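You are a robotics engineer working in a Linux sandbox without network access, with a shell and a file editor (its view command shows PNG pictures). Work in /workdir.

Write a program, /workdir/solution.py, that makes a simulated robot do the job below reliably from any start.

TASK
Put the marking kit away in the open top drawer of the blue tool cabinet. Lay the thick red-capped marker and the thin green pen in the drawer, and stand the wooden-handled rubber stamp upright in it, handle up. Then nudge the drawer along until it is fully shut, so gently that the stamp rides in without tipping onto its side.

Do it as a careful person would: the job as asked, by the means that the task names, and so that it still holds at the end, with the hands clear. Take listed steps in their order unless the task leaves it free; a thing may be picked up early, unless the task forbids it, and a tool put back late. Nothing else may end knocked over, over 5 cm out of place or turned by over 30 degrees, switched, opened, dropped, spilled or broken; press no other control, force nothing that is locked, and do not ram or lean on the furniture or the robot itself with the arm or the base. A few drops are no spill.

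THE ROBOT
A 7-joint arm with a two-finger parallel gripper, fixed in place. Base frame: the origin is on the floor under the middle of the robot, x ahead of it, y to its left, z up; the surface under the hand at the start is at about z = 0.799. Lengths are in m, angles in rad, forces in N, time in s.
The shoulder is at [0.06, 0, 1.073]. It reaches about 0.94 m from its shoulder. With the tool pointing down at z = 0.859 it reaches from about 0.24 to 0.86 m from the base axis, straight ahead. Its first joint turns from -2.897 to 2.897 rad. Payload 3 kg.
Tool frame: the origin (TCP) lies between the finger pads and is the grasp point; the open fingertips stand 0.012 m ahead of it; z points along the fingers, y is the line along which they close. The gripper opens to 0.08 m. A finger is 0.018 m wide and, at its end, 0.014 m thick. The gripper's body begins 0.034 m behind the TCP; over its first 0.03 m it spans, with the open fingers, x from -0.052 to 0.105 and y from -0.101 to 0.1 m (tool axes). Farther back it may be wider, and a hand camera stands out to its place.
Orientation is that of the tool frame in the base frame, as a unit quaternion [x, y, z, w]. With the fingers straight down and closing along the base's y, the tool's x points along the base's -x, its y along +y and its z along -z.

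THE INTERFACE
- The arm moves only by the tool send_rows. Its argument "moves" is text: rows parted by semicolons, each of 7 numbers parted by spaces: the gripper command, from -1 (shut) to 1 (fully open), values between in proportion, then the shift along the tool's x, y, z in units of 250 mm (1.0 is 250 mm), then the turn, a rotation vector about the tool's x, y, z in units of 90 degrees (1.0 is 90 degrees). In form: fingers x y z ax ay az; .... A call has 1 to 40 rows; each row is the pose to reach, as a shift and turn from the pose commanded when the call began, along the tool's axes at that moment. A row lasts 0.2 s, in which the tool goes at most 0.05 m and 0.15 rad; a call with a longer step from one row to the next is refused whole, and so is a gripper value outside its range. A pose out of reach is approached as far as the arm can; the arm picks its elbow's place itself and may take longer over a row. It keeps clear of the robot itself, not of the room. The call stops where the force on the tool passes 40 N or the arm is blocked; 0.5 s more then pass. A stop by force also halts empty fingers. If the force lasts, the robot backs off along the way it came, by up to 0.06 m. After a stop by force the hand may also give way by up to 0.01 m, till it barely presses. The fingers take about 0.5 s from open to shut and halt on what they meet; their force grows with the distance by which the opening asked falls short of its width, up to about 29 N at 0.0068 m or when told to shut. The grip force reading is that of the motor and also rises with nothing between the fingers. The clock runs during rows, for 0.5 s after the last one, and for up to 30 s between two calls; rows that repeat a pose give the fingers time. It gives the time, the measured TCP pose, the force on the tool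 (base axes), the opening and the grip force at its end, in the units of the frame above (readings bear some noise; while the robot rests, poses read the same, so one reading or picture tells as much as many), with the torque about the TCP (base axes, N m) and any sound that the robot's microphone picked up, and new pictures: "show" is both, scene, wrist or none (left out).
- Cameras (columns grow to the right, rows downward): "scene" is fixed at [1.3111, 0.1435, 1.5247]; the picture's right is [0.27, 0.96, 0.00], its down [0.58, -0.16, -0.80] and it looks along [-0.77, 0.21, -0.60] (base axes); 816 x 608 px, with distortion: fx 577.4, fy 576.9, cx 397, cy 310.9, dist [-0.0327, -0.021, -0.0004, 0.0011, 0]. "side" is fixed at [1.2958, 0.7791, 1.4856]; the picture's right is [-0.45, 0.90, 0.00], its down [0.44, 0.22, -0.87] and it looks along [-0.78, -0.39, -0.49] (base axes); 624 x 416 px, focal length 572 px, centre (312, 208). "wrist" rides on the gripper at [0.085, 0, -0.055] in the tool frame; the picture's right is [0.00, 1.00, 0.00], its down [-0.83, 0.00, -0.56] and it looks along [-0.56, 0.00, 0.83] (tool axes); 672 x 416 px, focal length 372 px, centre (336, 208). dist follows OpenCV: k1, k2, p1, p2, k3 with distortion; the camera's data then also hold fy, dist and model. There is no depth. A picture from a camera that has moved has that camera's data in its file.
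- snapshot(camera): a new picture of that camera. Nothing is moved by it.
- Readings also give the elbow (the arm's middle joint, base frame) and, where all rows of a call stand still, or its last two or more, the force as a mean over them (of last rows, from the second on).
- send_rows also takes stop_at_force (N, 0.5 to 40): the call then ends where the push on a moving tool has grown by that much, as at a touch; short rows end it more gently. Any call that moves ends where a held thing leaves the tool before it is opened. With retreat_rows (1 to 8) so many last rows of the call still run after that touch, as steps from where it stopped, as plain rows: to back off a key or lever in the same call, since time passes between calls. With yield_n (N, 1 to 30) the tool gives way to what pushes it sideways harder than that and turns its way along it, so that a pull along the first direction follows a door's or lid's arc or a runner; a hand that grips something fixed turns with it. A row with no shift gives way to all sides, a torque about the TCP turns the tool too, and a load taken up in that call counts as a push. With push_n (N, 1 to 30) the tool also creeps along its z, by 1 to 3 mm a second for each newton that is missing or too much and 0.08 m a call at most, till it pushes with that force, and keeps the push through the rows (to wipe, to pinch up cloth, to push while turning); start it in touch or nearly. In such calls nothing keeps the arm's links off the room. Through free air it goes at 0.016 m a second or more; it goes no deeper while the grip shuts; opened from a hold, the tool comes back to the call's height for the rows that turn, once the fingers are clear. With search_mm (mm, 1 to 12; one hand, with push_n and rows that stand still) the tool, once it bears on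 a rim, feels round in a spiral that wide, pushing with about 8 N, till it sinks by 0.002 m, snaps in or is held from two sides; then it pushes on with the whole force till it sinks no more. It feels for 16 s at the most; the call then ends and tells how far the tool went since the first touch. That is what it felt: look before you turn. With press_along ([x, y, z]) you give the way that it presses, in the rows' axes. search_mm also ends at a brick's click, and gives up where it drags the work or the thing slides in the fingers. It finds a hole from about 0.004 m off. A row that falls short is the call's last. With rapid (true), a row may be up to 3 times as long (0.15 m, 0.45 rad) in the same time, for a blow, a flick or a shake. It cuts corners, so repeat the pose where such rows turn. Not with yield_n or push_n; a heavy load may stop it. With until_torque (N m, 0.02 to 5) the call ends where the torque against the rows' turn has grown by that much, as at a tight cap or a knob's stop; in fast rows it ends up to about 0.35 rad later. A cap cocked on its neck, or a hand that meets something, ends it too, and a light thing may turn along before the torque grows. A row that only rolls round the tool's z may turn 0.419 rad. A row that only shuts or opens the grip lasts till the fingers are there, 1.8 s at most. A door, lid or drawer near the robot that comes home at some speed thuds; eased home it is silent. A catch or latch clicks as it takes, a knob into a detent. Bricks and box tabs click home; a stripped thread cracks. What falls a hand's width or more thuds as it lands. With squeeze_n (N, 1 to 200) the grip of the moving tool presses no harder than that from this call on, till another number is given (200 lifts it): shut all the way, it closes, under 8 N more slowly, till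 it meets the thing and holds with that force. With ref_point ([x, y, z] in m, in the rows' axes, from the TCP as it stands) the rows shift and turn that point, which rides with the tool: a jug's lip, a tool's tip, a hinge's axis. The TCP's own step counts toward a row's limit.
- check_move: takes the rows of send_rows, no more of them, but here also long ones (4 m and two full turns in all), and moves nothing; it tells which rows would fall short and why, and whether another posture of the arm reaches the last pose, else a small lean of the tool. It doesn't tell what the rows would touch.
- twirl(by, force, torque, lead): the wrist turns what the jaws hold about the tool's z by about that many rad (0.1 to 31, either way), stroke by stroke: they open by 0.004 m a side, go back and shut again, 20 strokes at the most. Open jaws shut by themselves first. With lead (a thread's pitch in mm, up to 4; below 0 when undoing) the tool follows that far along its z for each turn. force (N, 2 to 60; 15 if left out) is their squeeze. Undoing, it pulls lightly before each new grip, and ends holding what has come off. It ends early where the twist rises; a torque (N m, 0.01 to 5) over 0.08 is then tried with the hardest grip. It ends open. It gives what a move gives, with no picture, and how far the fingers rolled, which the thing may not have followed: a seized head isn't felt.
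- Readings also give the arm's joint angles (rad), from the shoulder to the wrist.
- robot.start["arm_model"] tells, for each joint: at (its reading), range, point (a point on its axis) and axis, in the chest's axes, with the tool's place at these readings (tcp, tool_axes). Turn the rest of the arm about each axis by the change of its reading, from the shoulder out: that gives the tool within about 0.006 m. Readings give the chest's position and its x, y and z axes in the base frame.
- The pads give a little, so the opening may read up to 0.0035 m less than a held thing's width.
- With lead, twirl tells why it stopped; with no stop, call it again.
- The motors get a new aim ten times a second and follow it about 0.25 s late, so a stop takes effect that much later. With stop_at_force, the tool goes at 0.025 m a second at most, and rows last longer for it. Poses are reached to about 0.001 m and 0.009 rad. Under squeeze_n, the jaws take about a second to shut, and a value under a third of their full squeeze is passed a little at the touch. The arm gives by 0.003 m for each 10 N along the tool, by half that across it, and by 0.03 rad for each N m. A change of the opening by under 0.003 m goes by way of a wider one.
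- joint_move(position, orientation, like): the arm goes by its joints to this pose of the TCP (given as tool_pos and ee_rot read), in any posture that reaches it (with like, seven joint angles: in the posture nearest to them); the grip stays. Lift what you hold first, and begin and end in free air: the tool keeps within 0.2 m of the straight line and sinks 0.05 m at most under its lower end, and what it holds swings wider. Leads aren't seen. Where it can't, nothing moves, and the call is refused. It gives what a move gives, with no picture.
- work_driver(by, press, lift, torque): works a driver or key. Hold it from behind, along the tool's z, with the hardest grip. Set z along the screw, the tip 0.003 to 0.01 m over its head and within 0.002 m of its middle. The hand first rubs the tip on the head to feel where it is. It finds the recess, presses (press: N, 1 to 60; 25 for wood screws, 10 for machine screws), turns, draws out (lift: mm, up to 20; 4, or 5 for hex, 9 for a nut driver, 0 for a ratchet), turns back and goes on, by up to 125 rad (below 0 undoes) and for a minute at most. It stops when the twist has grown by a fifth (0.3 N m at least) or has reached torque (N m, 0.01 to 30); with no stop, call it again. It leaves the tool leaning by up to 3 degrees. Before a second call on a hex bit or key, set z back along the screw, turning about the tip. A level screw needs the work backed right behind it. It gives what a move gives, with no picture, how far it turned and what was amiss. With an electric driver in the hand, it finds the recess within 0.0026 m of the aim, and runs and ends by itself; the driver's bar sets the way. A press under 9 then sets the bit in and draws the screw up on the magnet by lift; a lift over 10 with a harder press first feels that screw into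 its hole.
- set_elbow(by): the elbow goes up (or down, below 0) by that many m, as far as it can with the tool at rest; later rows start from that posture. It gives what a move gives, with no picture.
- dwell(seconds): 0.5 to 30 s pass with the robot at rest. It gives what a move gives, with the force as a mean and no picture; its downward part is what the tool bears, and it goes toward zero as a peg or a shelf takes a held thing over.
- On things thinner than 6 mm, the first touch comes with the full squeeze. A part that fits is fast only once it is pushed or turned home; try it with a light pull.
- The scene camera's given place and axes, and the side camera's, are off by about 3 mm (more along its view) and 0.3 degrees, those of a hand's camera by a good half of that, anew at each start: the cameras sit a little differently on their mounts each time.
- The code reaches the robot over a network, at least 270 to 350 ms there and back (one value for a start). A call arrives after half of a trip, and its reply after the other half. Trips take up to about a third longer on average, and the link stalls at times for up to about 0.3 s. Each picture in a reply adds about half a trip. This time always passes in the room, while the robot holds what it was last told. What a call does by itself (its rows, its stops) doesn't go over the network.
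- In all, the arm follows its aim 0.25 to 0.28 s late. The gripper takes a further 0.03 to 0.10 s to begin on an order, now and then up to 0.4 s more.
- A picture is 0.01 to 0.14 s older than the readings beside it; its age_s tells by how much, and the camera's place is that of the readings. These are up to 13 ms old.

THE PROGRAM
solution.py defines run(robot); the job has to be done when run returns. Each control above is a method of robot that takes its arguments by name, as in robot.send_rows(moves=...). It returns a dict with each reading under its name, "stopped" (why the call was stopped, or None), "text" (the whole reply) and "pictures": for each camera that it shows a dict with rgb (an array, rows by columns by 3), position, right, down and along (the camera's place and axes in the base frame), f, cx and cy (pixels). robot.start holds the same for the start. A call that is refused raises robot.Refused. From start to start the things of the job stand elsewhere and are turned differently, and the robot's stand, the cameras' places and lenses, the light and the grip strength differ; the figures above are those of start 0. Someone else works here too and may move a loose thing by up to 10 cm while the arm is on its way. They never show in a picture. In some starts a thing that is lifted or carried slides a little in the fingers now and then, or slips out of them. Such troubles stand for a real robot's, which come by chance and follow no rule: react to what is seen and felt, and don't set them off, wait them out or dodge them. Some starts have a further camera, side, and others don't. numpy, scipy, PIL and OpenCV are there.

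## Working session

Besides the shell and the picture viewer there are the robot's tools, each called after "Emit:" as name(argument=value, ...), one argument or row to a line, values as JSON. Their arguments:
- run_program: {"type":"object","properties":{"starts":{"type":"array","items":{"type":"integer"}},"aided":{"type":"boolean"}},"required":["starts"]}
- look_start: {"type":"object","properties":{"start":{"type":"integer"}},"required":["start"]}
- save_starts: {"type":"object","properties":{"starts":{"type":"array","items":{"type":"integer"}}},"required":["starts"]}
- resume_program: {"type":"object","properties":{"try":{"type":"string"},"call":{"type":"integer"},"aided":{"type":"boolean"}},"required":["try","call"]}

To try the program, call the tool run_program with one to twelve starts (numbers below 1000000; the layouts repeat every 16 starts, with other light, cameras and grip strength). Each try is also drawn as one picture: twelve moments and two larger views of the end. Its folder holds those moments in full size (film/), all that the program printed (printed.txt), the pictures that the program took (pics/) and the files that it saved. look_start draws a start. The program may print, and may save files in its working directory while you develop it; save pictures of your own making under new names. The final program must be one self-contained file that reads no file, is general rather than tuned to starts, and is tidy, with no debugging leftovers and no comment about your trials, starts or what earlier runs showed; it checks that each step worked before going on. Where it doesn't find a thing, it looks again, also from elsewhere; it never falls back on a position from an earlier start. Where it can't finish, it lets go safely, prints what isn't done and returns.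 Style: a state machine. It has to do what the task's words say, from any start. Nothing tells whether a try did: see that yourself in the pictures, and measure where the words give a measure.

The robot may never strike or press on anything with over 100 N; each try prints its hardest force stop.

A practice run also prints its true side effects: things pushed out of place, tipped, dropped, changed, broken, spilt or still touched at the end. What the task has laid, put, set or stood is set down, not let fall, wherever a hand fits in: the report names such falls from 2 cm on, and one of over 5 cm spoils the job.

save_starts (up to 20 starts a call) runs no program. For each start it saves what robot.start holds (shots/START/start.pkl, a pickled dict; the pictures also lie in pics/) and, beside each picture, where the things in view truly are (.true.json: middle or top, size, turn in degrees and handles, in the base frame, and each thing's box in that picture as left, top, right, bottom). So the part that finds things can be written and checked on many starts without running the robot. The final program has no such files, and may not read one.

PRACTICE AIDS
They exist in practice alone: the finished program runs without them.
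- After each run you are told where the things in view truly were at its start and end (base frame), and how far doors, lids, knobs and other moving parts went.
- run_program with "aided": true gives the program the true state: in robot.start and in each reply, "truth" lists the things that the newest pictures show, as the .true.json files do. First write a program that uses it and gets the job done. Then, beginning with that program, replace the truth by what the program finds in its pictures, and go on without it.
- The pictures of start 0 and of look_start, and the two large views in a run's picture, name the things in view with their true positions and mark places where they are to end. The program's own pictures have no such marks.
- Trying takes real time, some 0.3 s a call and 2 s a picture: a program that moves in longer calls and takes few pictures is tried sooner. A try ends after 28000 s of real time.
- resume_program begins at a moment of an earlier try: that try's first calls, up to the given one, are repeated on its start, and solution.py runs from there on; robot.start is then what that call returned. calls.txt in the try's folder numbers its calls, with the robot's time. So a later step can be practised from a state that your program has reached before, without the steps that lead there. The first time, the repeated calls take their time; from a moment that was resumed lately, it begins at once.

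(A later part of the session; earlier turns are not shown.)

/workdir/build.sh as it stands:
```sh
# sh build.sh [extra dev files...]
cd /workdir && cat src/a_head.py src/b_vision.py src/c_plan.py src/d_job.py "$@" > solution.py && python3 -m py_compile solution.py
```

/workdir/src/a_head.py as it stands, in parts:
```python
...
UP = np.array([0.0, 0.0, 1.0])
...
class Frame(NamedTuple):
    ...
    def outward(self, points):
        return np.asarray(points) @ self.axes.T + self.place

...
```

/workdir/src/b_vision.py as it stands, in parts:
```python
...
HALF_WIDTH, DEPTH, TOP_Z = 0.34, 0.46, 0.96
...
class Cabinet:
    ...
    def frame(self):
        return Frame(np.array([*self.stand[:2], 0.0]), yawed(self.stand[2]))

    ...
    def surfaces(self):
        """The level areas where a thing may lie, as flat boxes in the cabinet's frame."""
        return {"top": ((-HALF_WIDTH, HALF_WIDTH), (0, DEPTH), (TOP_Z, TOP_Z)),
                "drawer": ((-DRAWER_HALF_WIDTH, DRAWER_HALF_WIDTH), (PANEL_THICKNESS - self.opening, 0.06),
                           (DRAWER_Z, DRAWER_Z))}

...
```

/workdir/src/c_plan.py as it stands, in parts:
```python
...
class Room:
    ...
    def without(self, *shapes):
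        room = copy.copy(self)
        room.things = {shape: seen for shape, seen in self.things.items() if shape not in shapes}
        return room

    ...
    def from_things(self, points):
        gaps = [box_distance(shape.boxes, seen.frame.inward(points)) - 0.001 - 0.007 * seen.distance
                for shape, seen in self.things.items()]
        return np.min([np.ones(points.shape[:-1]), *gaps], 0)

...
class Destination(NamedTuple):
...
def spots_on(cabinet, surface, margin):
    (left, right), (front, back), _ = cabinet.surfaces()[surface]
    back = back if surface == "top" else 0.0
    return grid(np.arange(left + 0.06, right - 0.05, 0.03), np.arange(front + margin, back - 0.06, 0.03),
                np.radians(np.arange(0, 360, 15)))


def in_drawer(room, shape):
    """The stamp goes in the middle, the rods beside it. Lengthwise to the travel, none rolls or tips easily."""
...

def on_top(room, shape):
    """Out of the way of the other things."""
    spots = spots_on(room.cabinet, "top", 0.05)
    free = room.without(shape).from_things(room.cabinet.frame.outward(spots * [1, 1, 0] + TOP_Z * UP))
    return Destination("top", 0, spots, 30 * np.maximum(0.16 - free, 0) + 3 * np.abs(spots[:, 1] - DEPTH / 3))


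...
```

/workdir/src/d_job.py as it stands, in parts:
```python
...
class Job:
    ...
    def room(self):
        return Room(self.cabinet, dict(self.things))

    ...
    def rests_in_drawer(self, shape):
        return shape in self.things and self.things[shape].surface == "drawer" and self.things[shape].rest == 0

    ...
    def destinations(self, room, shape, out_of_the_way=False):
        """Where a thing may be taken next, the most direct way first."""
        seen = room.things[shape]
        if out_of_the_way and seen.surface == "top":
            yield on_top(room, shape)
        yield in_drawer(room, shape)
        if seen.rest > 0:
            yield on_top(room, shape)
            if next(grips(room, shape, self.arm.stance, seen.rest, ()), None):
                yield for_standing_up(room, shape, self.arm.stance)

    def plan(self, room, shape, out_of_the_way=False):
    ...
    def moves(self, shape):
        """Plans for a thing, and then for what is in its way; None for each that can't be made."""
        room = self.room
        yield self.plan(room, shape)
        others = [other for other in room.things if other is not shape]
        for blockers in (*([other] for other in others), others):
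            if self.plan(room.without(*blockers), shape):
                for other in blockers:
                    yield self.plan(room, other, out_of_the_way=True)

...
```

```bash
cd /workdir && cat src/b_vision.py
```

```text
# --------------------------------------------------------------------------- pictures

def ramp(value, low, high):
    return np.clip((value - low) / (high - low), 0, 1).astype(np.float32)


def colour_classes(rgb):
    """How much each pixel belongs to each colour, from 0 to 1, after a white balance."""
    image = cv2.GaussianBlur(rgb.astype(np.float32), (0, 0), 0.6)
    few = image[::4, ::4].reshape(-1, 3)
    grey = few[(np.ptp(few, axis=1) < 0.27 * few.max(1)) & (few.max(1) > 15)]
    if len(grey) > 50:
        cast = grey[grey.sum(1) <= np.percentile(grey.sum(1), 40)].mean(0)
        image *= cast.mean() / cast
    red, green, blue = cv2.split(image)
    value = np.maximum(np.maximum(red, green), blue)
    lowest = np.minimum(np.minimum(red, green), blue)
    warmth = (red - blue) / (red + 10)
    hue = (green - blue) / np.maximum(red - blue, 1)
    blueness = ramp((blue - red) / (blue + 12), 0.10, 0.24)
    wood = ramp(warmth, 0.18, 0.30) * ramp(hue, 0.22, 0.32) * ramp(hue, 0.80, 0.68)
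    white = ramp(lowest, 80, 125) * ramp((value - lowest) / (value + 10), 0.28, 0.18)
    narrow, broad = (cv2.morphologyEx(lowest, cv2.MORPH_TOPHAT, np.ones((size, size))) for size in (41, 121))
    return {
        "blue": blueness,
        "dark": ramp(value, 110, 75) * (1 - blueness),
        "red": ramp((red - green) / (red + 10), 0.22, 0.38) * ramp(hue, 0.30, 0.20),
        "wood": wood,
        "label": np.maximum(wood, ramp(lowest, 45, 80) * (1 - blueness)),
        "metal": ramp(narrow, 14, 40) * ramp((value - lowest) / (value + 10), 0.40, 0.25),
        "green": ramp((green - np.maximum(red, blue)) / (green + 10), 0.05, 0.15),
        "white": white,
        "barrel": white * ramp(broad, 25, 55),
    }


class View:
    """One picture with its camera, and which of its pixels count."""

    def __init__(self, picture):
        axes = np.column_stack([picture[name] for name in ("right", "down", "along")])
        self.camera = Frame(np.array(picture["position"], float), axes)
        self.focal = np.array([picture["f"], picture.get("fy", picture["f"])])
        self.centre = np.array([picture["cx"], picture["cy"]])
        self.lens = np.array(picture.get("dist", np.zeros(5)), float)
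        self.size = np.array(picture["rgb"].shape[1::-1])
        self.clear = np.ones(picture["rgb"].shape[:2], np.float32)
        self.colour = colour_classes(picture["rgb"])

    def limited_to(self, mask):
        view = copy.copy(self)
        view.clear = self.clear * mask
        view.colour = {name: share * mask for name, share in self.colour.items()}
        return view

    def without(self, solids):
        """The picture less what some convex solids hide."""
        mask = np.ones_like(self.clear)
        for pixels, depth in map(self.project, solids):
            if depth.min() > 0.01:
                cv2.fillConvexPoly(mask, cv2.convexHull(pixels.astype(np.int32)), 0)
        return self.limited_to(mask)

    def project(self, points):
        local = self.camera.inward(points)
        depth = local[..., 2]
        x, y = np.moveaxis(local[..., :2] / np.maximum(depth, 1e-3)[..., None], -1, 0)
        if self.lens.any():
            k1, k2, p1, p2, k3 = self.lens
            r2 = np.minimum(x * x + y * y, 1.2)
            gain = 1 + r2 * (k1 + r2 * (k2 + r2 * k3))
            x, y = (x * gain + 2 * p1 * x * y + p2 * (r2 + 2 * x * x),
                    y * gain + 2 * p2 * x * y + p1 * (r2 + 2 * y * y))
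        return np.clip(np.stack([x, y], -1) * self.focal + self.centre, -2e4, 2e4), depth

    def meet(self, pixels, height):
        """Where the rays of pixels meet a level plane."""
        flat = cv2.undistortPoints(((pixels - self.centre) / self.focal).reshape(-1, 1, 2), np.eye(3), self.lens)
        rays = np.insert(flat.reshape(pixels.shape), 2, 1.0, axis=-1) @ self.camera.axes.T
        return self.camera.place + rays * (height - self.camera.place[2]) / np.minimum(rays[..., 2:], -1e-3)

    def sample(self, image, points):
        """Values of an image at a list or a table of points; 0 outside the picture."""
        pixels, depth = self.project(points)
        pixels[depth < 0.01] = -10
        table = pixels.astype(np.float32).reshape(len(pixels), -1, 2)
        return cv2.remap(image, table, None, cv2.INTER_LINEAR).reshape(depth.shape)


# --------------------------------------------------------------------------- the cabinet
# Its frame: the origin is on the floor under the middle of its front, x to the right, y to the back.

HALF_WIDTH, DEPTH, TOP_Z = 0.34, 0.46, 0.96
RIM_WIDTH, RIM_Z = 0.008, 0.97
DRAWER_HALF_WIDTH, DRAWER_Z, DRAWER_SIDE_Z, DRAWER_TRAVEL = 0.30, 0.799, 0.90, 0.375
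PANEL_THICKNESS, PANEL_Z = 0.02, 0.932
HANDLE_DEPTH, HANDLE_Z, HANDLE_LIP_Z = 0.035, 0.929, 0.914


class Cabinet:
    """Where the cabinet stands and how far its top drawer is open."""

    SIDES = (((0, -1), 0.0, (-0.32, 0.32)), ((0, 1), DEPTH, (-0.32, 0.32)),
             ((-1, 0), HALF_WIDTH, (0.02, 0.44)), ((1, 0), HALF_WIDTH, (0.02, 0.44)))

    def __init__(self, x, y, yaw):
        self.stand = np.array([x, y, yaw])
        self.opening = None
        self.marks = np.zeros((0, 6))
        self.cloth = np.zeros((0, 3))

    @property
    def frame(self):
        return Frame(np.array([*self.stand[:2], 0.0]), yawed(self.stand[2]))

    @classmethod
    def find(cls, views):
        """Search for a dark top in a blue rim with a dark drawer before it. None if there is none."""
        cell, reach, half = 0.01, 1.9, 56
        ticks = np.arange(-reach, reach, cell / 2) + cell / 4
        plane = np.stack([*np.meshgrid(ticks, ticks), np.full((len(ticks),) * 2, RIM_Z - 0.004)], -1)
        blue, dark = (cv2.resize(sum(view.sample(view.colour[name] - 0.3 * view.clear, plane) for view in views),
                                 None, fx=0.5, fy=0.5, interpolation=cv2.INTER_AREA) for name in ("blue", "dark"))
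        offsets = np.arange(-half, half + 1) * cell
        patch = np.stack([*np.meshgrid(offsets, offsets), np.zeros((len(offsets),) * 2)], -1)
        guesses = []
        for yaw in np.radians(np.arange(0, 360, 2.5)):
            x, y, _ = np.moveaxis(patch @ yawed(yaw), -1, 0)
            outside = np.maximum(np.abs(x) - HALF_WIDTH, np.abs(y) - DEPTH / 2)
            rim = np.abs(outside + RIM_WIDTH / 2) < 0.007
            mat = (outside < -0.025) & (outside > -0.06)
            drawer = (np.abs(x) < 0.15) & (np.abs(y + DEPTH / 2 + 0.13) < 0.07)
            behind = (np.abs(x) < 0.15) & (np.abs(y - DEPTH / 2 - 0.13) < 0.07)
            rim, mat, drawer, behind = (np.float32(part / part.sum()) for part in (rim, mat, drawer, behind))
            match = (cv2.matchTemplate(blue, rim - mat, cv2.TM_CCORR)
                     + cv2.matchTemplate(dark, 0.6 * mat + 0.3 * (drawer - behind), cv2.TM_CCORR))
            _, value, _, where = cv2.minMaxLoc(match)
            middle = (np.array(where) + half + 0.5) * cell - reach
            guesses.append((value, *(middle - yawed(yaw)[:2, 1] * DEPTH / 2), yaw))
        cabinet = cls(*max(guesses)[1:])
        for span in (0.04, 0.03):
            cabinet.marks = np.zeros((0, 6))
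            for view in views:
                cabinet.add_marks(view, span)
            cabinet.settle()
        sides_seen = np.unique(cabinet.marks[cabinet.fitting(), 2:4], axis=0, return_counts=True)[1]
        return cabinet if (sides_seen >= 8).sum() >= 3 else None

    def add_marks(self, view, span=0.035):
        """Note points on the edges of the blue rim: x, y, the side's normal, its offset, the error."""
        frame, step, width = self.frame, 0.0005, 8
        eye = frame.inward(view.camera.place)
        shifts = np.arange(-span, span, step)
        for normal, outer, extent in self.SIDES:
            normal = np.array([*normal, 0.0])
            line = np.outer(np.arange(*extent, 0.02), np.abs(np.cross(normal, UP)))
            from_within = eye @ normal < outer - RIM_WIDTH
            edges = [(outer - RIM_WIDTH, TOP_Z if from_within else RIM_Z, 1)]
            if from_within:
                edges.append((outer, RIM_Z, -1))
            for offset, height, sign in edges:
                points = frame.outward(line[:, None] + np.outer(offset + shifts, normal) + height * UP)
                total = np.cumsum(view.sample(view.colour["blue"], points), axis=1)
                rise = sign * (total[:, 2 * width:] - 2 * total[:, width:-width] + total[:, :-2 * width]) / width
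                good = (rise.max(1) > 0.45) & (view.sample(view.clear, points).min(1) > 0.99)
                found = points[np.arange(len(line)), rise.argmax(1) + width][good]
                error = 0.0015 + 0.013 * np.linalg.norm(found - view.camera.place, axis=1) ** 2
                side = np.tile([*normal[:2], offset], (len(found), 1))
                self.marks = np.vstack([self.marks, np.column_stack([found[:, :2], side, error])])

    def misfits(self):
        local = (self.marks[:, :2] - self.stand[:2]) @ self.frame.axes[:2, :2]
        return local, dot(local, self.marks[:, 2:4]) - self.marks[:, 4]

    def fitting(self):
        return np.abs(self.misfits()[1]) < self.marks[:, 5]

    def settle(self):
        """Robust least squares over all marks so far."""
        normal, error = self.marks[:, 2:4], self.marks[:, 5]
        for strictness in (0, 0, 0.5, 1, 1, 2, 2, 2):
            local, misfit = self.misfits()
            slope = np.column_stack([normal, local[:, 0] * normal[:, 1] - local[:, 1] * normal[:, 0]])
            weight = 1 / (error ** 2 + (strictness * misfit) ** 2)
            change = np.linalg.solve((slope.T * weight) @ slope + 100 * np.eye(3), (slope.T * weight) @ misfit)
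            self.stand += [*(self.frame.axes[:2, :2] @ change[:2]), change[2]]

    def add_cloth(self, view):
        """Note the points of the top that the blue cloth covers."""
        points = self.frame.outward(grid(np.arange(-0.31, 0.31, 0.005), np.arange(0.03, DEPTH - 0.03, 0.005), [TOP_Z]))
        unseen = self.cloth[view.sample(view.clear, self.cloth) < 0.99] if len(self.cloth) else self.cloth
        self.cloth = np.vstack([unseen, points[view.sample(view.colour["blue"], points) > 0.8]])

    def drawer_opening(self, view):
        """How far the drawer is out, by the line where its bright handle meets blue. None if unseen."""
        step = 0.001
        ys = np.arange(-DRAWER_TRAVEL - 0.06, 0.04, step)
        xs = np.arange(-0.26, 0.261, 0.02)
        points = self.frame.outward(grid(xs, ys, [HANDLE_Z + 0.001]).reshape(len(xs), len(ys), 3))
        blue, bright = (np.cumsum(view.sample(view.colour[name], points), axis=1) for name in ("blue", "white"))
        at = np.arange(25, len(ys) - 8)
        edge = (blue[:, at + 7] - 2 * blue[:, at] + blue[:, at - 7]) / 7
        handle = (bright[:, at - 3] - bright[:, at - 25]) / 22
        evidence = (np.maximum(edge, 0) * handle).sum(0)
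        return -ys[at[evidence.argmax()]] if evidence.max() > 2.5 else None

    def surfaces(self):
        """The level areas where a thing may lie, as flat boxes in the cabinet's frame."""
        return {"top": ((-HALF_WIDTH, HALF_WIDTH), (0, DEPTH), (TOP_Z, TOP_Z)),
                "drawer": ((-DRAWER_HALF_WIDTH, DRAWER_HALF_WIDTH), (PANEL_THICKNESS - self.opening, 0.06),
                           (DRAWER_Z, DRAWER_Z))}

    def in_sight(self, eyes, points):
        """Whether the walls round the drawer leave the lines from the eyes to the points free."""
        eyes, points = self.frame.inward(eyes), self.frame.inward(points)

        def crossing(height):
            share = np.maximum(height - points[..., 2], 0) / np.maximum(eyes[..., 2] - points[..., 2], 1e-3)
            return points + share[..., None] * (eyes - points)

        return (points[..., 2] > PANEL_Z) | ((crossing(RIM_Z)[..., 1] < 0)
                                             & (crossing(PANEL_Z)[..., 1] > PANEL_THICKNESS - self.opening)
                                             & (np.abs(crossing(DRAWER_SIDE_Z)[..., 0]) < DRAWER_HALF_WIDTH))

    def surface_views(self, view):
        """For each surface, the picture without what stands between it and the camera."""
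        pixels = np.stack(np.meshgrid(*(np.arange(1.5, size, 4) for size in view.size)), -1)
        low, high = np.transpose(self.surfaces()["drawer"])
        inside = np.clip(self.frame.inward(view.meet(pixels, DRAWER_Z + 0.01)), low + 0.01, high + [-0.01, 0, 0.01])
        free = self.in_sight(view.camera.place, self.frame.outward(inside)).astype(np.float32)
        return {"top": view, "drawer": view.limited_to(cv2.resize(free, tuple(view.size), interpolation=cv2.INTER_NEAREST))}


# --------------------------------------------------------------------------- the things

def turned_part(axis, *profile):
    """Vertices of a convex body of revolution about the x (0) or z (2) axis, from (position, radius) pairs."""
    angles = np.linspace(0, 2 * np.pi, 12, endpoint=False)
    points = np.array([[at, r * np.cos(a), r * np.sin(a)] for at, r in profile for a in angles])
    return np.roll(points, axis, axis=1)


class Hold(NamedTuple):
    point: tuple
    along: tuple        # the fingers close across this direction
    width: float
    aligns: bool = True     # whether the closing fingers turn a thing that lies askew into line with them


@dataclass(frozen=True, eq=False)
class Shape:
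    name: str
    parts: tuple        # (colour, vertices of a convex part); the first has the colour that is searched for
    boxes: tuple        # what has to be kept clear of
    anchor: tuple       # the middle of what has the first colour
    rests: tuple        # (rotation vector, height of the origin) for each way of resting; the first is the wanted one
    holds: tuple        # where it can be gripped; a thing is stood upright by the first
    stands: bool = False

    def skin(self):
        return np.vstack([skin(box, 0.012) for box in self.boxes])


MARKER = Shape(
    "marker",
    parts=(("red", turned_part(0, (0.021, 0.009), (0.064, 0.009), (0.0675, 0.007))),
           ("barrel", turned_part(0, (-0.061, 0.0085), (0.019, 0.0085))),
           ("red", turned_part(0, (-0.0675, 0.0075), (-0.062, 0.008)))),
    boxes=(((-0.0675, 0.0675), (-0.009, 0.009), (-0.009, 0.009)),),
    anchor=(0.044, 0, 0),
    rests=(((0, 0, 0), 0.009),),
    holds=tuple(Hold((x, 0, 0), (1, 0, 0), 0.017) for x in (0.003, -0.01, -0.022, -0.034, -0.046, 0.033, 0.045)))
PEN = Shape(
    "pen",
    parts=(("green", turned_part(0, (-0.063, 0.0048), (0.021, 0.0048))),
           ("metal", turned_part(0, (0.054, 0.0038), (0.069, 0.001))),
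           ("metal", turned_part(0, (-0.071, 0.002), (-0.065, 0.002)))),
    boxes=(((-0.071, 0.071), (-0.005, 0.005), (-0.005, 0.005)),),
    anchor=(-0.021, 0, 0),
    rests=(((0, 0, 0), 0.005),),
    holds=tuple(Hold((x, 0, 0), (1, 0, 0), 0.01) for x in (0, 0.01, 0.022, 0.034, 0.042, -0.012, -0.024, -0.036, -0.048)))
STAMP = Shape(
    "stamp",
    parts=(("wood", corners(((-0.0305, 0.0305), (-0.0148, 0.0148), (-0.06, -0.0464)))),
           ("wood", turned_part(2, (-0.0464, 0.008), (-0.016, 0.007))),
           ("wood", turned_part(2, (-0.016, 0.007), (0, 0.013), (0.005, 0.013), (0.016, 0.009))),
           ("red", corners(((-0.0286, 0.0286), (-0.0125, 0.0125), (-0.064, -0.0603)))),
           *(("label", corners(((-0.023, 0.023), (side, side), (-0.058, -0.0484)))) for side in (0.0149, -0.0149))),
    boxes=(((-0.031, 0.031), (-0.015, 0.015), (-0.064, -0.046)), ((-0.009, 0.009), (-0.009, 0.009), (-0.046, -0.012)),
           ((-0.013, 0.013), (-0.013, 0.013), (-0.012, 0.015))),
    anchor=(0, 0, -0.033),
    rests=(((0, 0, 0), 0.064), ((np.radians(93), 0, 0), 0.0135), ((0, np.radians(113), 0), 0.0135)),
    holds=(Hold((0, 0, 0), (0, 0, 1), 0.026, aligns=False), Hold((0, 0, -0.025), (0, 0, 1), 0.016),
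           *(Hold((x, 0, -0.055), (1, 0, 0), 0.018) for x in (0.023, -0.023))),
    stands=True)
KIT = (MARKER, PEN, STAMP)
NEAR = 0.7      # a sighting from farther away is only a hint


class Sighting(NamedTuple):
    frame: Frame
    surface: str
    rest: int
    distance: float     # of the camera that saw it


def apart(shape, first, second):
    """How far two sightings of a thing differ."""
    return np.linalg.norm(first.frame.outward(shape.anchor) - second.frame.outward(shape.anchor))


class Match(NamedTuple):
    score: float        # grows with every pixel that has the expected colour
    quality: float      # the share of the visible pixels that have it
    visible: float      # the share of the thing that is in view


def match(view, shape, frame):
    """Draw the shape at that pose and compare it with the picture."""
    points = frame.outward(np.vstack([points for _, points in shape.parts]))
    pixels, depth = view.project(points)
    low = np.maximum(np.floor(pixels.min(0)), -view.size // 2).astype(int)
    high = np.minimum(np.ceil(pixels.max(0)) + 1, 3 * view.size // 2).astype(int)
    first, last = np.maximum(low, 0), np.minimum(high, view.size)
    if depth.min() < 0.005 or (last <= first).any():
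        return Match(0.0, 0.0, 0.0)
    ends = np.cumsum([len(points) for _, points in shape.parts])[:-1]
    outlines = [cv2.convexHull(part) for part in np.split(np.round((pixels - low) * 16).astype(np.int32), ends)]
    drawing = np.zeros((high - low)[::-1], np.uint8)
    for index in np.argsort([-np.linalg.norm(part.mean(0) - view.camera.place) for part in np.split(points, ends)]):
        cv2.fillConvexPoly(drawing, outlines[index], int(index) + 1, shift=4)
    window = np.s_[first[1]:last[1], first[0]:last[0]]
    labels = drawing[first[1] - low[1]:last[1] - low[1], first[0] - low[0]:last[0] - low[0]]
    hits = sum(view.colour[colour][window][labels == index + 1].sum() for index, (colour, _) in enumerate(shape.parts))
    area = view.clear[window][labels > 0].sum()
    return Match(hits - 0.4 * area, hits / (area + 1), area / (np.count_nonzero(drawing) + 1))


def fit_resting(view, shape, rest, anchor_place, headings):
    """Fit place and heading of a thing that rests in a known way, from a guess for its anchor."""
    tipped = turn(shape.rests[rest][0])

    def posed(heading, along=0.0, across=0.0):
        level = yawed(heading)
        return Frame(anchor_place + level @ ([along, across, 0] - tipped @ shape.anchor), level @ tipped)

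    def score(guess):
        return match(view, shape, posed(*guess)).score

    best = (headings[0], 0, 0)
    for halvings in (1, 3):
        heading, *shift = best
        starts = [(other, *(yawed(heading - other)[:2, :2] @ shift)) for other in (heading, *headings)]
        best, _ = climb(score, max(starts, key=score), (0.12, 0.008, 0.004), halvings)
    return posed(*best)


class Fit(NamedTuple):
    score: float
    quality: float
    seen: Sighting


def fresh_fits(view, shape, cabinet, surface):
    """Fit the thing to every patch of its colour on that surface."""
    area = cabinet.surfaces()[surface]

    def is_on_surface(point):
        return box_distance([area], [*cabinet.frame.inward(point)[:2], area[2][0]])[0] < 0.01

    mask = (view.colour[shape.parts[0][0]] > 0.5).astype(np.uint8)
    if not mask.any():
        return
    behind = view.meet(np.argwhere(mask)[:, ::-1], area[2][0])
    mask[mask > 0] = box_distance([area], cabinet.frame.inward(behind)) < 0.002
    count, labels, stats, middles = cv2.connectedComponentsWithStats(cv2.morphologyEx(mask, cv2.MORPH_CLOSE, np.ones((7, 7))))
    cut_off = set(labels[cv2.erode(view.clear, np.ones((7, 7)), borderValue=0) == 0])
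    blobs = [index for index in range(1, count) if stats[index, cv2.CC_STAT_AREA] >= 12]
    half_turn = np.radians(np.arange(0, 180, 10))
    for blob, (rest, (rotvec, height)) in itertools.product(blobs, enumerate(shape.rests)):
        anchor = view.meet(middles[blob], area[2][0] + height + (turn(rotvec) @ shape.anchor)[2])
        distance = np.linalg.norm(anchor - view.camera.place)
        size = stats[blob, cv2.CC_STAT_AREA] * (distance / view.focal[0]) ** 2
        # A part of the upright stamp can look like a fallen one, so that takes a whole and good view.
        fallen = rest > 0
        if size < 1.2e-4 or not is_on_surface(anchor) or (fallen and blob in cut_off):
            continue
        for headings in (half_turn, half_turn + np.pi)[:1 if shape.stands and not fallen else 2]:
            frame = fit_resting(view, shape, rest, anchor, headings)
            found = match(view, shape, frame)
            doubtful = fallen or found.visible < 0.9 or (shape.stands and distance < NEAR)
            if (found.quality > (0.77 if doubtful else 0.6) and found.visible > (0.95 if fallen else 0.55)
                    and is_on_surface(frame.place)):
                yield Fit(found.score * (0.95 if fallen else 1.0), found.quality, Sighting(frame, surface, rest, distance))


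def follow_up_fits(view, shape, known):
    """Fit the thing where it was, if it shows there. A partial view only confirms the old sighting."""
    level = known.frame.axes @ turn(shape.rests[known.rest][0]).T
    anchor = known.frame.outward(shape.anchor)
    frame = fit_resting(view, shape, known.rest, anchor, [np.arctan2(level[1, 0], level[0, 0])])
    found = match(view, shape, frame)
    seen = known._replace(frame=frame, distance=np.linalg.norm(anchor - view.camera.place))
    if found.quality > 0.7 and found.visible > 0.3 and apart(shape, seen, known) < 0.012:
        whole = found.visible > 0.85
        yield Fit(found.score * (1.04 if whole else 1.15), found.quality, seen if whole else known)


def is_gone(views, shape, known):
    """Whether the picture shows the thing's old place, and that it isn't there."""
    found = match(views[known.surface], shape, known.frame)
    return found.visible > 0.5 and found.quality < 0.3


def find_thing(views, shape, cabinet, known=None):
    """The best sighting of a thing in a picture, given as the views of the surfaces. None if it isn't seen well."""
    fits = [fit for surface, view in views.items() for fit in fresh_fits(view, shape, cabinet, surface)]
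    if known:
        if not is_gone(views, shape, known):
            fits = [fit for fit in fits if fit.quality > 0.82]
        fits += follow_up_fits(views[known.surface], shape, known)
    return max(fits, key=lambda fit: fit.score).seen if fits else None


def find_things(view, cabinet, known):
    """Yields each thing, its sighting or None, and the views it was looked for in.

    The stamp comes first and is then left out, as its red sole could pass for the marker's cap."""
    views = cabinet.surface_views(view)
    for shape in (STAMP, MARKER, PEN):
        seen = find_thing(views, shape, cabinet, known.get(shape))
        yield shape, seen, views
        if seen and shape is STAMP:
            views = {surface: part.without(solids(seen.frame, shape.boxes)) for surface, part in views.items()}


def fit_held(view, shape, tool, expected):
    """How the stamp hangs between the fingers, in the tool frame. None unless it is clearly not as expected."""
    def posed(pitch, roll, spin, x, z):
        return Frame(expected.place + [x, 0, z], turn([roll, pitch, 0]) @ expected.axes @ yawed(spin))

    def score(guess):
        return match(view, shape, tool.carrying(posed(*guess))).score

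    fits = [climb(score, (pitch, 0, 0, 0, 0), (0.08, 0.06, 0.15, 0.004, 0.003), 2) for pitch in (0, -0.4, 0.4)]
    frame = posed(*max(fits, key=lambda fit: fit[1])[0])
    found, before = (match(view, shape, tool.carrying(pose)) for pose in (frame, expected))
    return frame if found.quality > max(0.78, before.quality + 0.08) and found.visible > 0.3 else None
```

```bash
cd /workdir && cat dev/mc.py dev/debug_tail.py dev/log.py dev/tail_drop.py; ls; ls dev; ls runs 2>/dev/null
```

```text
# usage: mc.py MODE seed count   (MODE: plain|moved|fallen|fallen2|fallentop|rodfall)
import sys,time,types; sys.path.insert(0,'/workdir/dev')
from lib import load, cabframe
exec(''.join(open(f'/workdir/src/{n}.py').read() for n in ['a_head','b_vision','c_plan','d_job']))
np.set_printoptions(precision=2,suppress=True,linewidth=200)
N={'marker':'marker pen','pen':'pen','stamp':'rubber stamp'}
@functools.lru_cache(None)
def layout(i):
    s,T=load(i); o,R=cabframe(T); o=o+R@[0,.139,0]
    c=Cabinet(o[0],o[1],np.arctan2(R[1,0],R[0,0])); c.opening=.36
    c.add_cloth(View(s['pictures']['scene']))
    things={sh:Sighting(Frame(np.array([*T[N[sh.name]]['centre'][:2],TOP_Z+sh.rests[0][1]]),yawed(np.radians(T[N[sh.name]]['yaw']))),'top',0,0.25) for sh in KIT}
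    st=stances_of(np.array(s['tool_pos']),Rotation.from_quat(s['ee_rot']).as_matrix(),s['joint angles'][6])
    return c,things,st
def job_for(i):
    c,things,st=layout(i)
    j=Job(types.SimpleNamespace(start={'pictures':{}})); j.cabinet=c; j.things=dict(things); j.arm=types.SimpleNamespace(stance=st); return j
def valid(j,sh,seen,m=0.001):
    r=j.room.without(sh); r.walls=r.walls[:-1]; P=seen.frame.outward(sh.skin)
    a=j.cabinet.surfaces()[seen.surface]; L=j.cabinet.frame.inward(P)
    inside=(L[:,0]>a[0][0]).all() and (L[:,0]<a[0][1]).all() and (L[:,1]>a[1][0]).all() and (L[:,1]<a[1][1]).all()
    return inside and r.distance(P).min()>m-0.002 and r.from_cloth(P).min()>0.008
def play(j,upto=KIT):
    trace=[]
    for _ in range(8):
        todo=[s for s in upto if not j.is_stowed(s)]
        if not todo: return True,trace
        mv=next(filter(None,j.moves(todo[0])),None)
        if mv is None: return False,trace+['FAIL '+todo[0].name]
        g=mv.grip; r=carry_route(j.room.without(mv.shape),g.held,lifted(g.stance,.025),mv.destination); l=r[-1]-[0,0,.02,0,0,0]
        fr=frame_of(l).carrying(g.held.frame); d=mv.destination
        j.things[mv.shape]=Sighting(fr,d.surface,d.rest,.25); j.laid.discard(mv.shape)
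        if (d.surface,d.rest)==('drawer',0): j.laid.add(mv.shape)
        j.arm.stance=lifted(backed(l,.045),.06)
        trace.append(f"{mv.shape.name[0]}>{d.surface[0]}{d.rest}({np.degrees(g.stance[5]):.0f},{np.degrees(l[5]):.0f} @{j.cabinet.frame.inward(fr.place)[:2]} h{r[0][2]:.2f})")
    return False,trace+['LOOP']
def scenario(mode,k):
    rng=np.random.default_rng(k); i=k%16; j=job_for(i); sh=None
    if mode=='moved':
        sh=KIT[rng.integers(3)]; base=j.things[sh]
        while True:
            a=rng.uniform(0,6.283); d=rng.uniform(.04,.1)
            seen=base._replace(frame=Frame(base.frame.place+[d*np.cos(a),d*np.sin(a),0],yawed(rng.normal(0,.1))@base.frame.axes))
            if valid(j,sh,seen,0.003): break
    elif mode!='plain':
        sh=STAMP if mode!='rodfall' else KIT[rng.integers(2)]
        play(j,KIT[:KIT.index(sh)]); rest={'fallen':1,'fallen2':2,'fallentop':1,'rodfall':0,'stands':0}[mode]; surf='top' if mode=='fallentop' else 'drawer'
        while True:
            p=[rng.uniform(-.3,.3),rng.uniform(-.34,.03),DRAWER_Z] if surf=='drawer' else [rng.uniform(-.33,0),rng.uniform(0,.4),TOP_Z]
            seen=Sighting(Frame(j.cabinet.frame.outward(p)+sh.rests[rest][1]*UP,yawed(rng.uniform(0,6.283))@turn(sh.rests[rest][0])),surf,rest,.25)
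            if valid(j,sh,seen): break
    if sh: j.things[sh]=seen
    return j,sh
if __name__=='__main__':
    mode,seed,count=sys.argv[1],int(sys.argv[2]),int(sys.argv[3]); good=0; verbose=len(sys.argv)>4
    for k in range(seed,seed+count):
        j,sh=scenario(mode,k); info=''
        if sh:
            f=j.things[sh].frame; v=j.cabinet.frame.axes.T@f.axes[:,2 if j.things[sh].rest else 0]
            info=f"{sh.name} {j.cabinet.frame.inward(f.place)[:2]} dir {np.degrees(np.arctan2(v[1],v[0])):.0f} r{np.linalg.norm(f.place[:2]-SHOULDER[:2]):.2f}"
        t=time.time(); ok,tr=play(j); good+=ok
        if verbose or not ok: print(k,info,' '.join(tr),f'{time.time()-t:.0f}s',flush=True)
    print(mode,good,'of',count)


# ---- DEV ONLY
import time as _time
_dbg = open("debug.txt", "w")
def _log(*a):
    _dbg.write(" ".join(str(x) for x in a) + "\n"); _dbg.flush()
_print = print
def print(*a):
    _log("PRINT", *a); _print(*[str(x)[:70] for x in a])
_N = {'marker': 'marker pen', 'pen': 'pen', 'stamp': 'rubber stamp'}
_truth = {}
_calls = [0]
def _wrap_robot(robot):
    class R:
        start = robot.start; Refused = robot.Refused
        def __getattr__(self, name):
            f = getattr(robot, name)
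            def g(**k):
                r = f(**k); _calls[0] += 1
                if name == 'snapshot':
                    _truth.clear()
                for t in r.get('truth') or []:
                    _truth[t['name']] = t
                if name != 'snapshot':
                    o = {a: b for a, b in k.items() if a != 'moves'}
                    heard = [l for l in r['text'].split('\n') if l.startswith('heard')]
                    _log("   send", f"#{_calls[0]}", r["t"], k.get('moves', '').count(';') + 1 if name == 'send_rows' else name, r["tool_pos"], r["ft_force"], r["grip_width"], r["gripper_force"], r["joint angles"], o, r["stopped"], *heard)
                return r
            return g
    return R()
def _patch_state(name):
    f = getattr(Job, name)
    def g(self):
        t = _time.process_time()
        _log(name[3:].upper(), f"#{_calls[0]}", self.sought.name if name == 'do_search' else (self.move.shape.name + '>' + self.move.destination.surface + str(self.move.destination.rest) if self.move and name in ('do_approach', 'do_grip', 'do_carry', 'do_set_down') else ''))
        if name == 'do_grip':
            _log("   grip", np.round(self.move.grip.stance, 3), round(self.move.grip.opening, 3), np.round(self.move.grip.held.frame.place, 3))
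        try:
            return f(self)
        finally:
            if _time.process_time() - t > 4: _log("   cpu", name, round(_time.process_time() - t, 1))
    setattr(Job, name, g)
for _n in [n for n in dir(Job) if n.startswith('do_')]:
    _patch_state(_n)
_look = Job.look
def _look2(self, cameras=()):
    view, shown = _look(self, cameras)
    for shape in KIT:
        seen = self.things.get(shape)
        if seen is None:
            _log("   sees", shape.name, "NONE"); continue
        t = _truth.get(_N[shape.name]); err = ''
        if t:
            c = seen.frame.outward([0, 0, -0.025] if shape.stands else [0, 0, 0])
            err = f"err {np.linalg.norm((c - t['centre'])[:2]) * 1000:.0f}mm tilt {t.get('tilt')}"
        _log("   sees", shape.name, shape in shown, seen.surface, seen.rest, np.round(seen.frame.place, 4), round(np.degrees(np.arctan2(seen.frame.axes[1, 0], seen.frame.axes[0, 0]))), round(seen.distance, 2), np.round(match(view, shape, seen.frame)[1:], 2), err)
    _log("   cabinet", np.round(self.cabinet.stand, 4), self.cabinet.drawer_opening(view), len(self.cabinet.cloth))
    return view, shown
Job.look = _look2
_fit_held = fit_held
def fit_held(view, shape, tool, expected):
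    r = _fit_held(view, shape, tool, expected)
    _log("   held fit", None if r is None else (np.round(r.place - expected.place, 4), np.round(Rotation.from_matrix(r.axes @ expected.axes.T).as_rotvec(), 2), np.round(match(view, shape, tool.carrying(r))[1:], 2)), np.round(match(view, shape, tool.carrying(expected))[1:], 2))
    return r
_opening = Cabinet.drawer_opening
_confirm = Job.do_confirm
def _confirm2(self):
    felt = self.cabinet.opening
    def op(c, v):
        r = _opening(c, v); _log("   confirm felt", round(felt, 4), "seen", r); return r
    Cabinet.drawer_opening = op
    try: return _confirm(self)
    finally: Cabinet.drawer_opening = _opening
Job.do_confirm = _confirm2
def run(robot):
    Job(_wrap_robot(robot)).run()
import sys,re,glob,os
# usage: log.py RUN START [brief|all|joints] [from to]
d=glob.glob(f'/workdir/runs/{int(sys.argv[1]):03d}_start{sys.argv[2]}')[0]
f=d+'/debug.txt' if os.path.exists(d+'/debug.txt') else d+'/printed.txt'
mode=sys.argv[3] if len(sys.argv)>3 else 'brief'
out=[]
for l in open(f):
    l=l.rstrip()
    if l.startswith('   send'):
        if mode=='brief' and l.endswith('{} None'): continue
        if mode!='joints': l=re.sub(r' \[[^\]]*\] \{',' {',l)
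        l=l.replace("the force on the tool changed by as much as was asked; the commanded pose now lies on the row's line, as far along as the tool got",'force').replace("'stop_at_force': ",'F')
    if l.startswith('   sees') and ' False ' in l and mode=='brief': continue
    if l.startswith('   cabinet') and mode=='brief': continue
    out.append(re.sub(r' +',' ',l)[:200])
a=int(sys.argv[4]) if len(sys.argv)>4 else 0
b=int(sys.argv[5]) if len(sys.argv)>5 else None
print('\n'.join(out[a:b]))


# ---- DEV ONLY: let the stamp fall once, to practise standing it up
_set_down = Job.do_set_down
def _drop(self):
    if self.held.shape is STAMP and self.move.destination.surface == "drawer" and self.may_try("devdrop", 1):
        rng = np.random.default_rng(int(abs(self.arm.robot.start["tool_pos"][0]) * 1e4))
        for _ in range(300):
            p = self.cabinet.frame.outward([rng.uniform(-.22, .22), rng.uniform(-.26, -.09), 0.93])
            g = self.arm.stance.copy(); g[:3] = p; g[3] += rng.uniform(-1, 1); g[5] += rng.choice([-1, 1]) * rng.uniform(.7, .95)
            if strain(g[None])[0] < 1 and self.room.spare(g[None], .06, self.held, False)[0] > .01:
                r = self.room.route(self.arm.stance, g, self.held.width, self.held)
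                if r:
                    for s in r: self.arm.glide(s)
                    self.arm.fingers(.06)
                    raise Setback("DEV DROP")
    return _set_down(self)
Job.do_set_down = _drop
__pycache__
build.sh
dev
pics
runs
shots
solution.py
src
src_v1
src_v3
start0
debug_tail.py
lib.py
lib2.py
log.py
m_scene_0.jpg
m_scene_1.jpg
m_scene_2.jpg
m_scene_3.jpg
m_side.jpg
m_side_0.jpg
m_side_1.jpg
m_side_2.jpg
m_side_3.jpg
m_wrist.jpg
m_wrist_0.jpg
m_wrist_1.jpg
m_wrist_2.jpg
m_wrist_3.jpg
mc.py
o.jpg
o.png
ortho.py
ortho2.py
sect.py
sheet.py
t_crop.py
t_crop2.py
t_draw.py
t_model.py
t_plan.py
t_stamp.py
t_vision.py
tail_block.py
tail_drop.py
tail_leave.py
002_start0
003_start0
004_start1
004_start2
004_start3
004_start4
004_start5
004_start6
005_start14
005_start2
005_start5
005_start9
006_start14
006_start5
006_start7
006_start8
007_start16
007_start17
007_start18
007_start19
007_start20
007_start22
007_start25
007_start26
007_start27
007_start28
007_start29
007_start31
009_start31
010_start100
010_start101
010_start103
010_start104
010_start107
010_start109
011_start27
```

```bash
cd /workdir && cp -r src src_v4 && python3 - <<'E'
import re
p='src/d_job.py'; s=open(p).read()
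s=s.replace('''        if out_of_the_way and seen.surface == "top":
            yield on_top(room, shape)
        yield in_drawer(room, shape)
''','''        if out_of_the_way and seen.surface == "top":
            yield on_top(room, shape)
        yield secluded(room, shape, in_drawer(room, shape)) if out_of_the_way else in_drawer(room, shape)
''')
s=s.replace('''        yield self.plan(room, shape)
        others =''','''        yield self.plan(room, shape)
        if self.rests_in_drawer(shape):
            return
        others =''')
open(p,'w').write(s)
p='src/c_plan.py'; s=open(p).read()
s=s.replace('''def on_top(room, shape):
    """Out of the way of the other things."""
    spots = spots_on(room.cabinet, "top", 0.05)
    free = room.without(shape).from_things(room.cabinet.frame.outward(spots * [1, 1, 0] + TOP_Z * UP))
    return Destination("top", 0, spots, 30 * np.maximum(0.16 - free, 0) + 3 * np.abs(spots[:, 1] - DEPTH / 3))
''','''def secluded(room, shape, destination):
    """The same destination, with a liking for spots that are out of the way of the other things."""
    floor = room.cabinet.surfaces()[destination.surface][2][0]
    free = room.without(shape).from_things(room.cabinet.frame.outward(destination.spots * [1, 1, 0] + floor * UP))
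    return destination._replace(costs=destination.costs + 30 * np.maximum(0.16 - free, 0))


def on_top(room, shape):
    spots = spots_on(room.cabinet, "top", 0.05)
    return secluded(room, shape, Destination("top", 0, spots, 3 * np.abs(spots[:, 1] - DEPTH / 3)))
''')
open(p,'w').write(s)
E
sh build.sh dev/debug_tail.py && (for m in fallen fallen2 fallentop; do OMP_NUM_THREADS=1 python3 dev/mc.py $m 0 32 > dev/mc_$m.txt 2>&1; done &) ; echo ok
```

```text
ok
```

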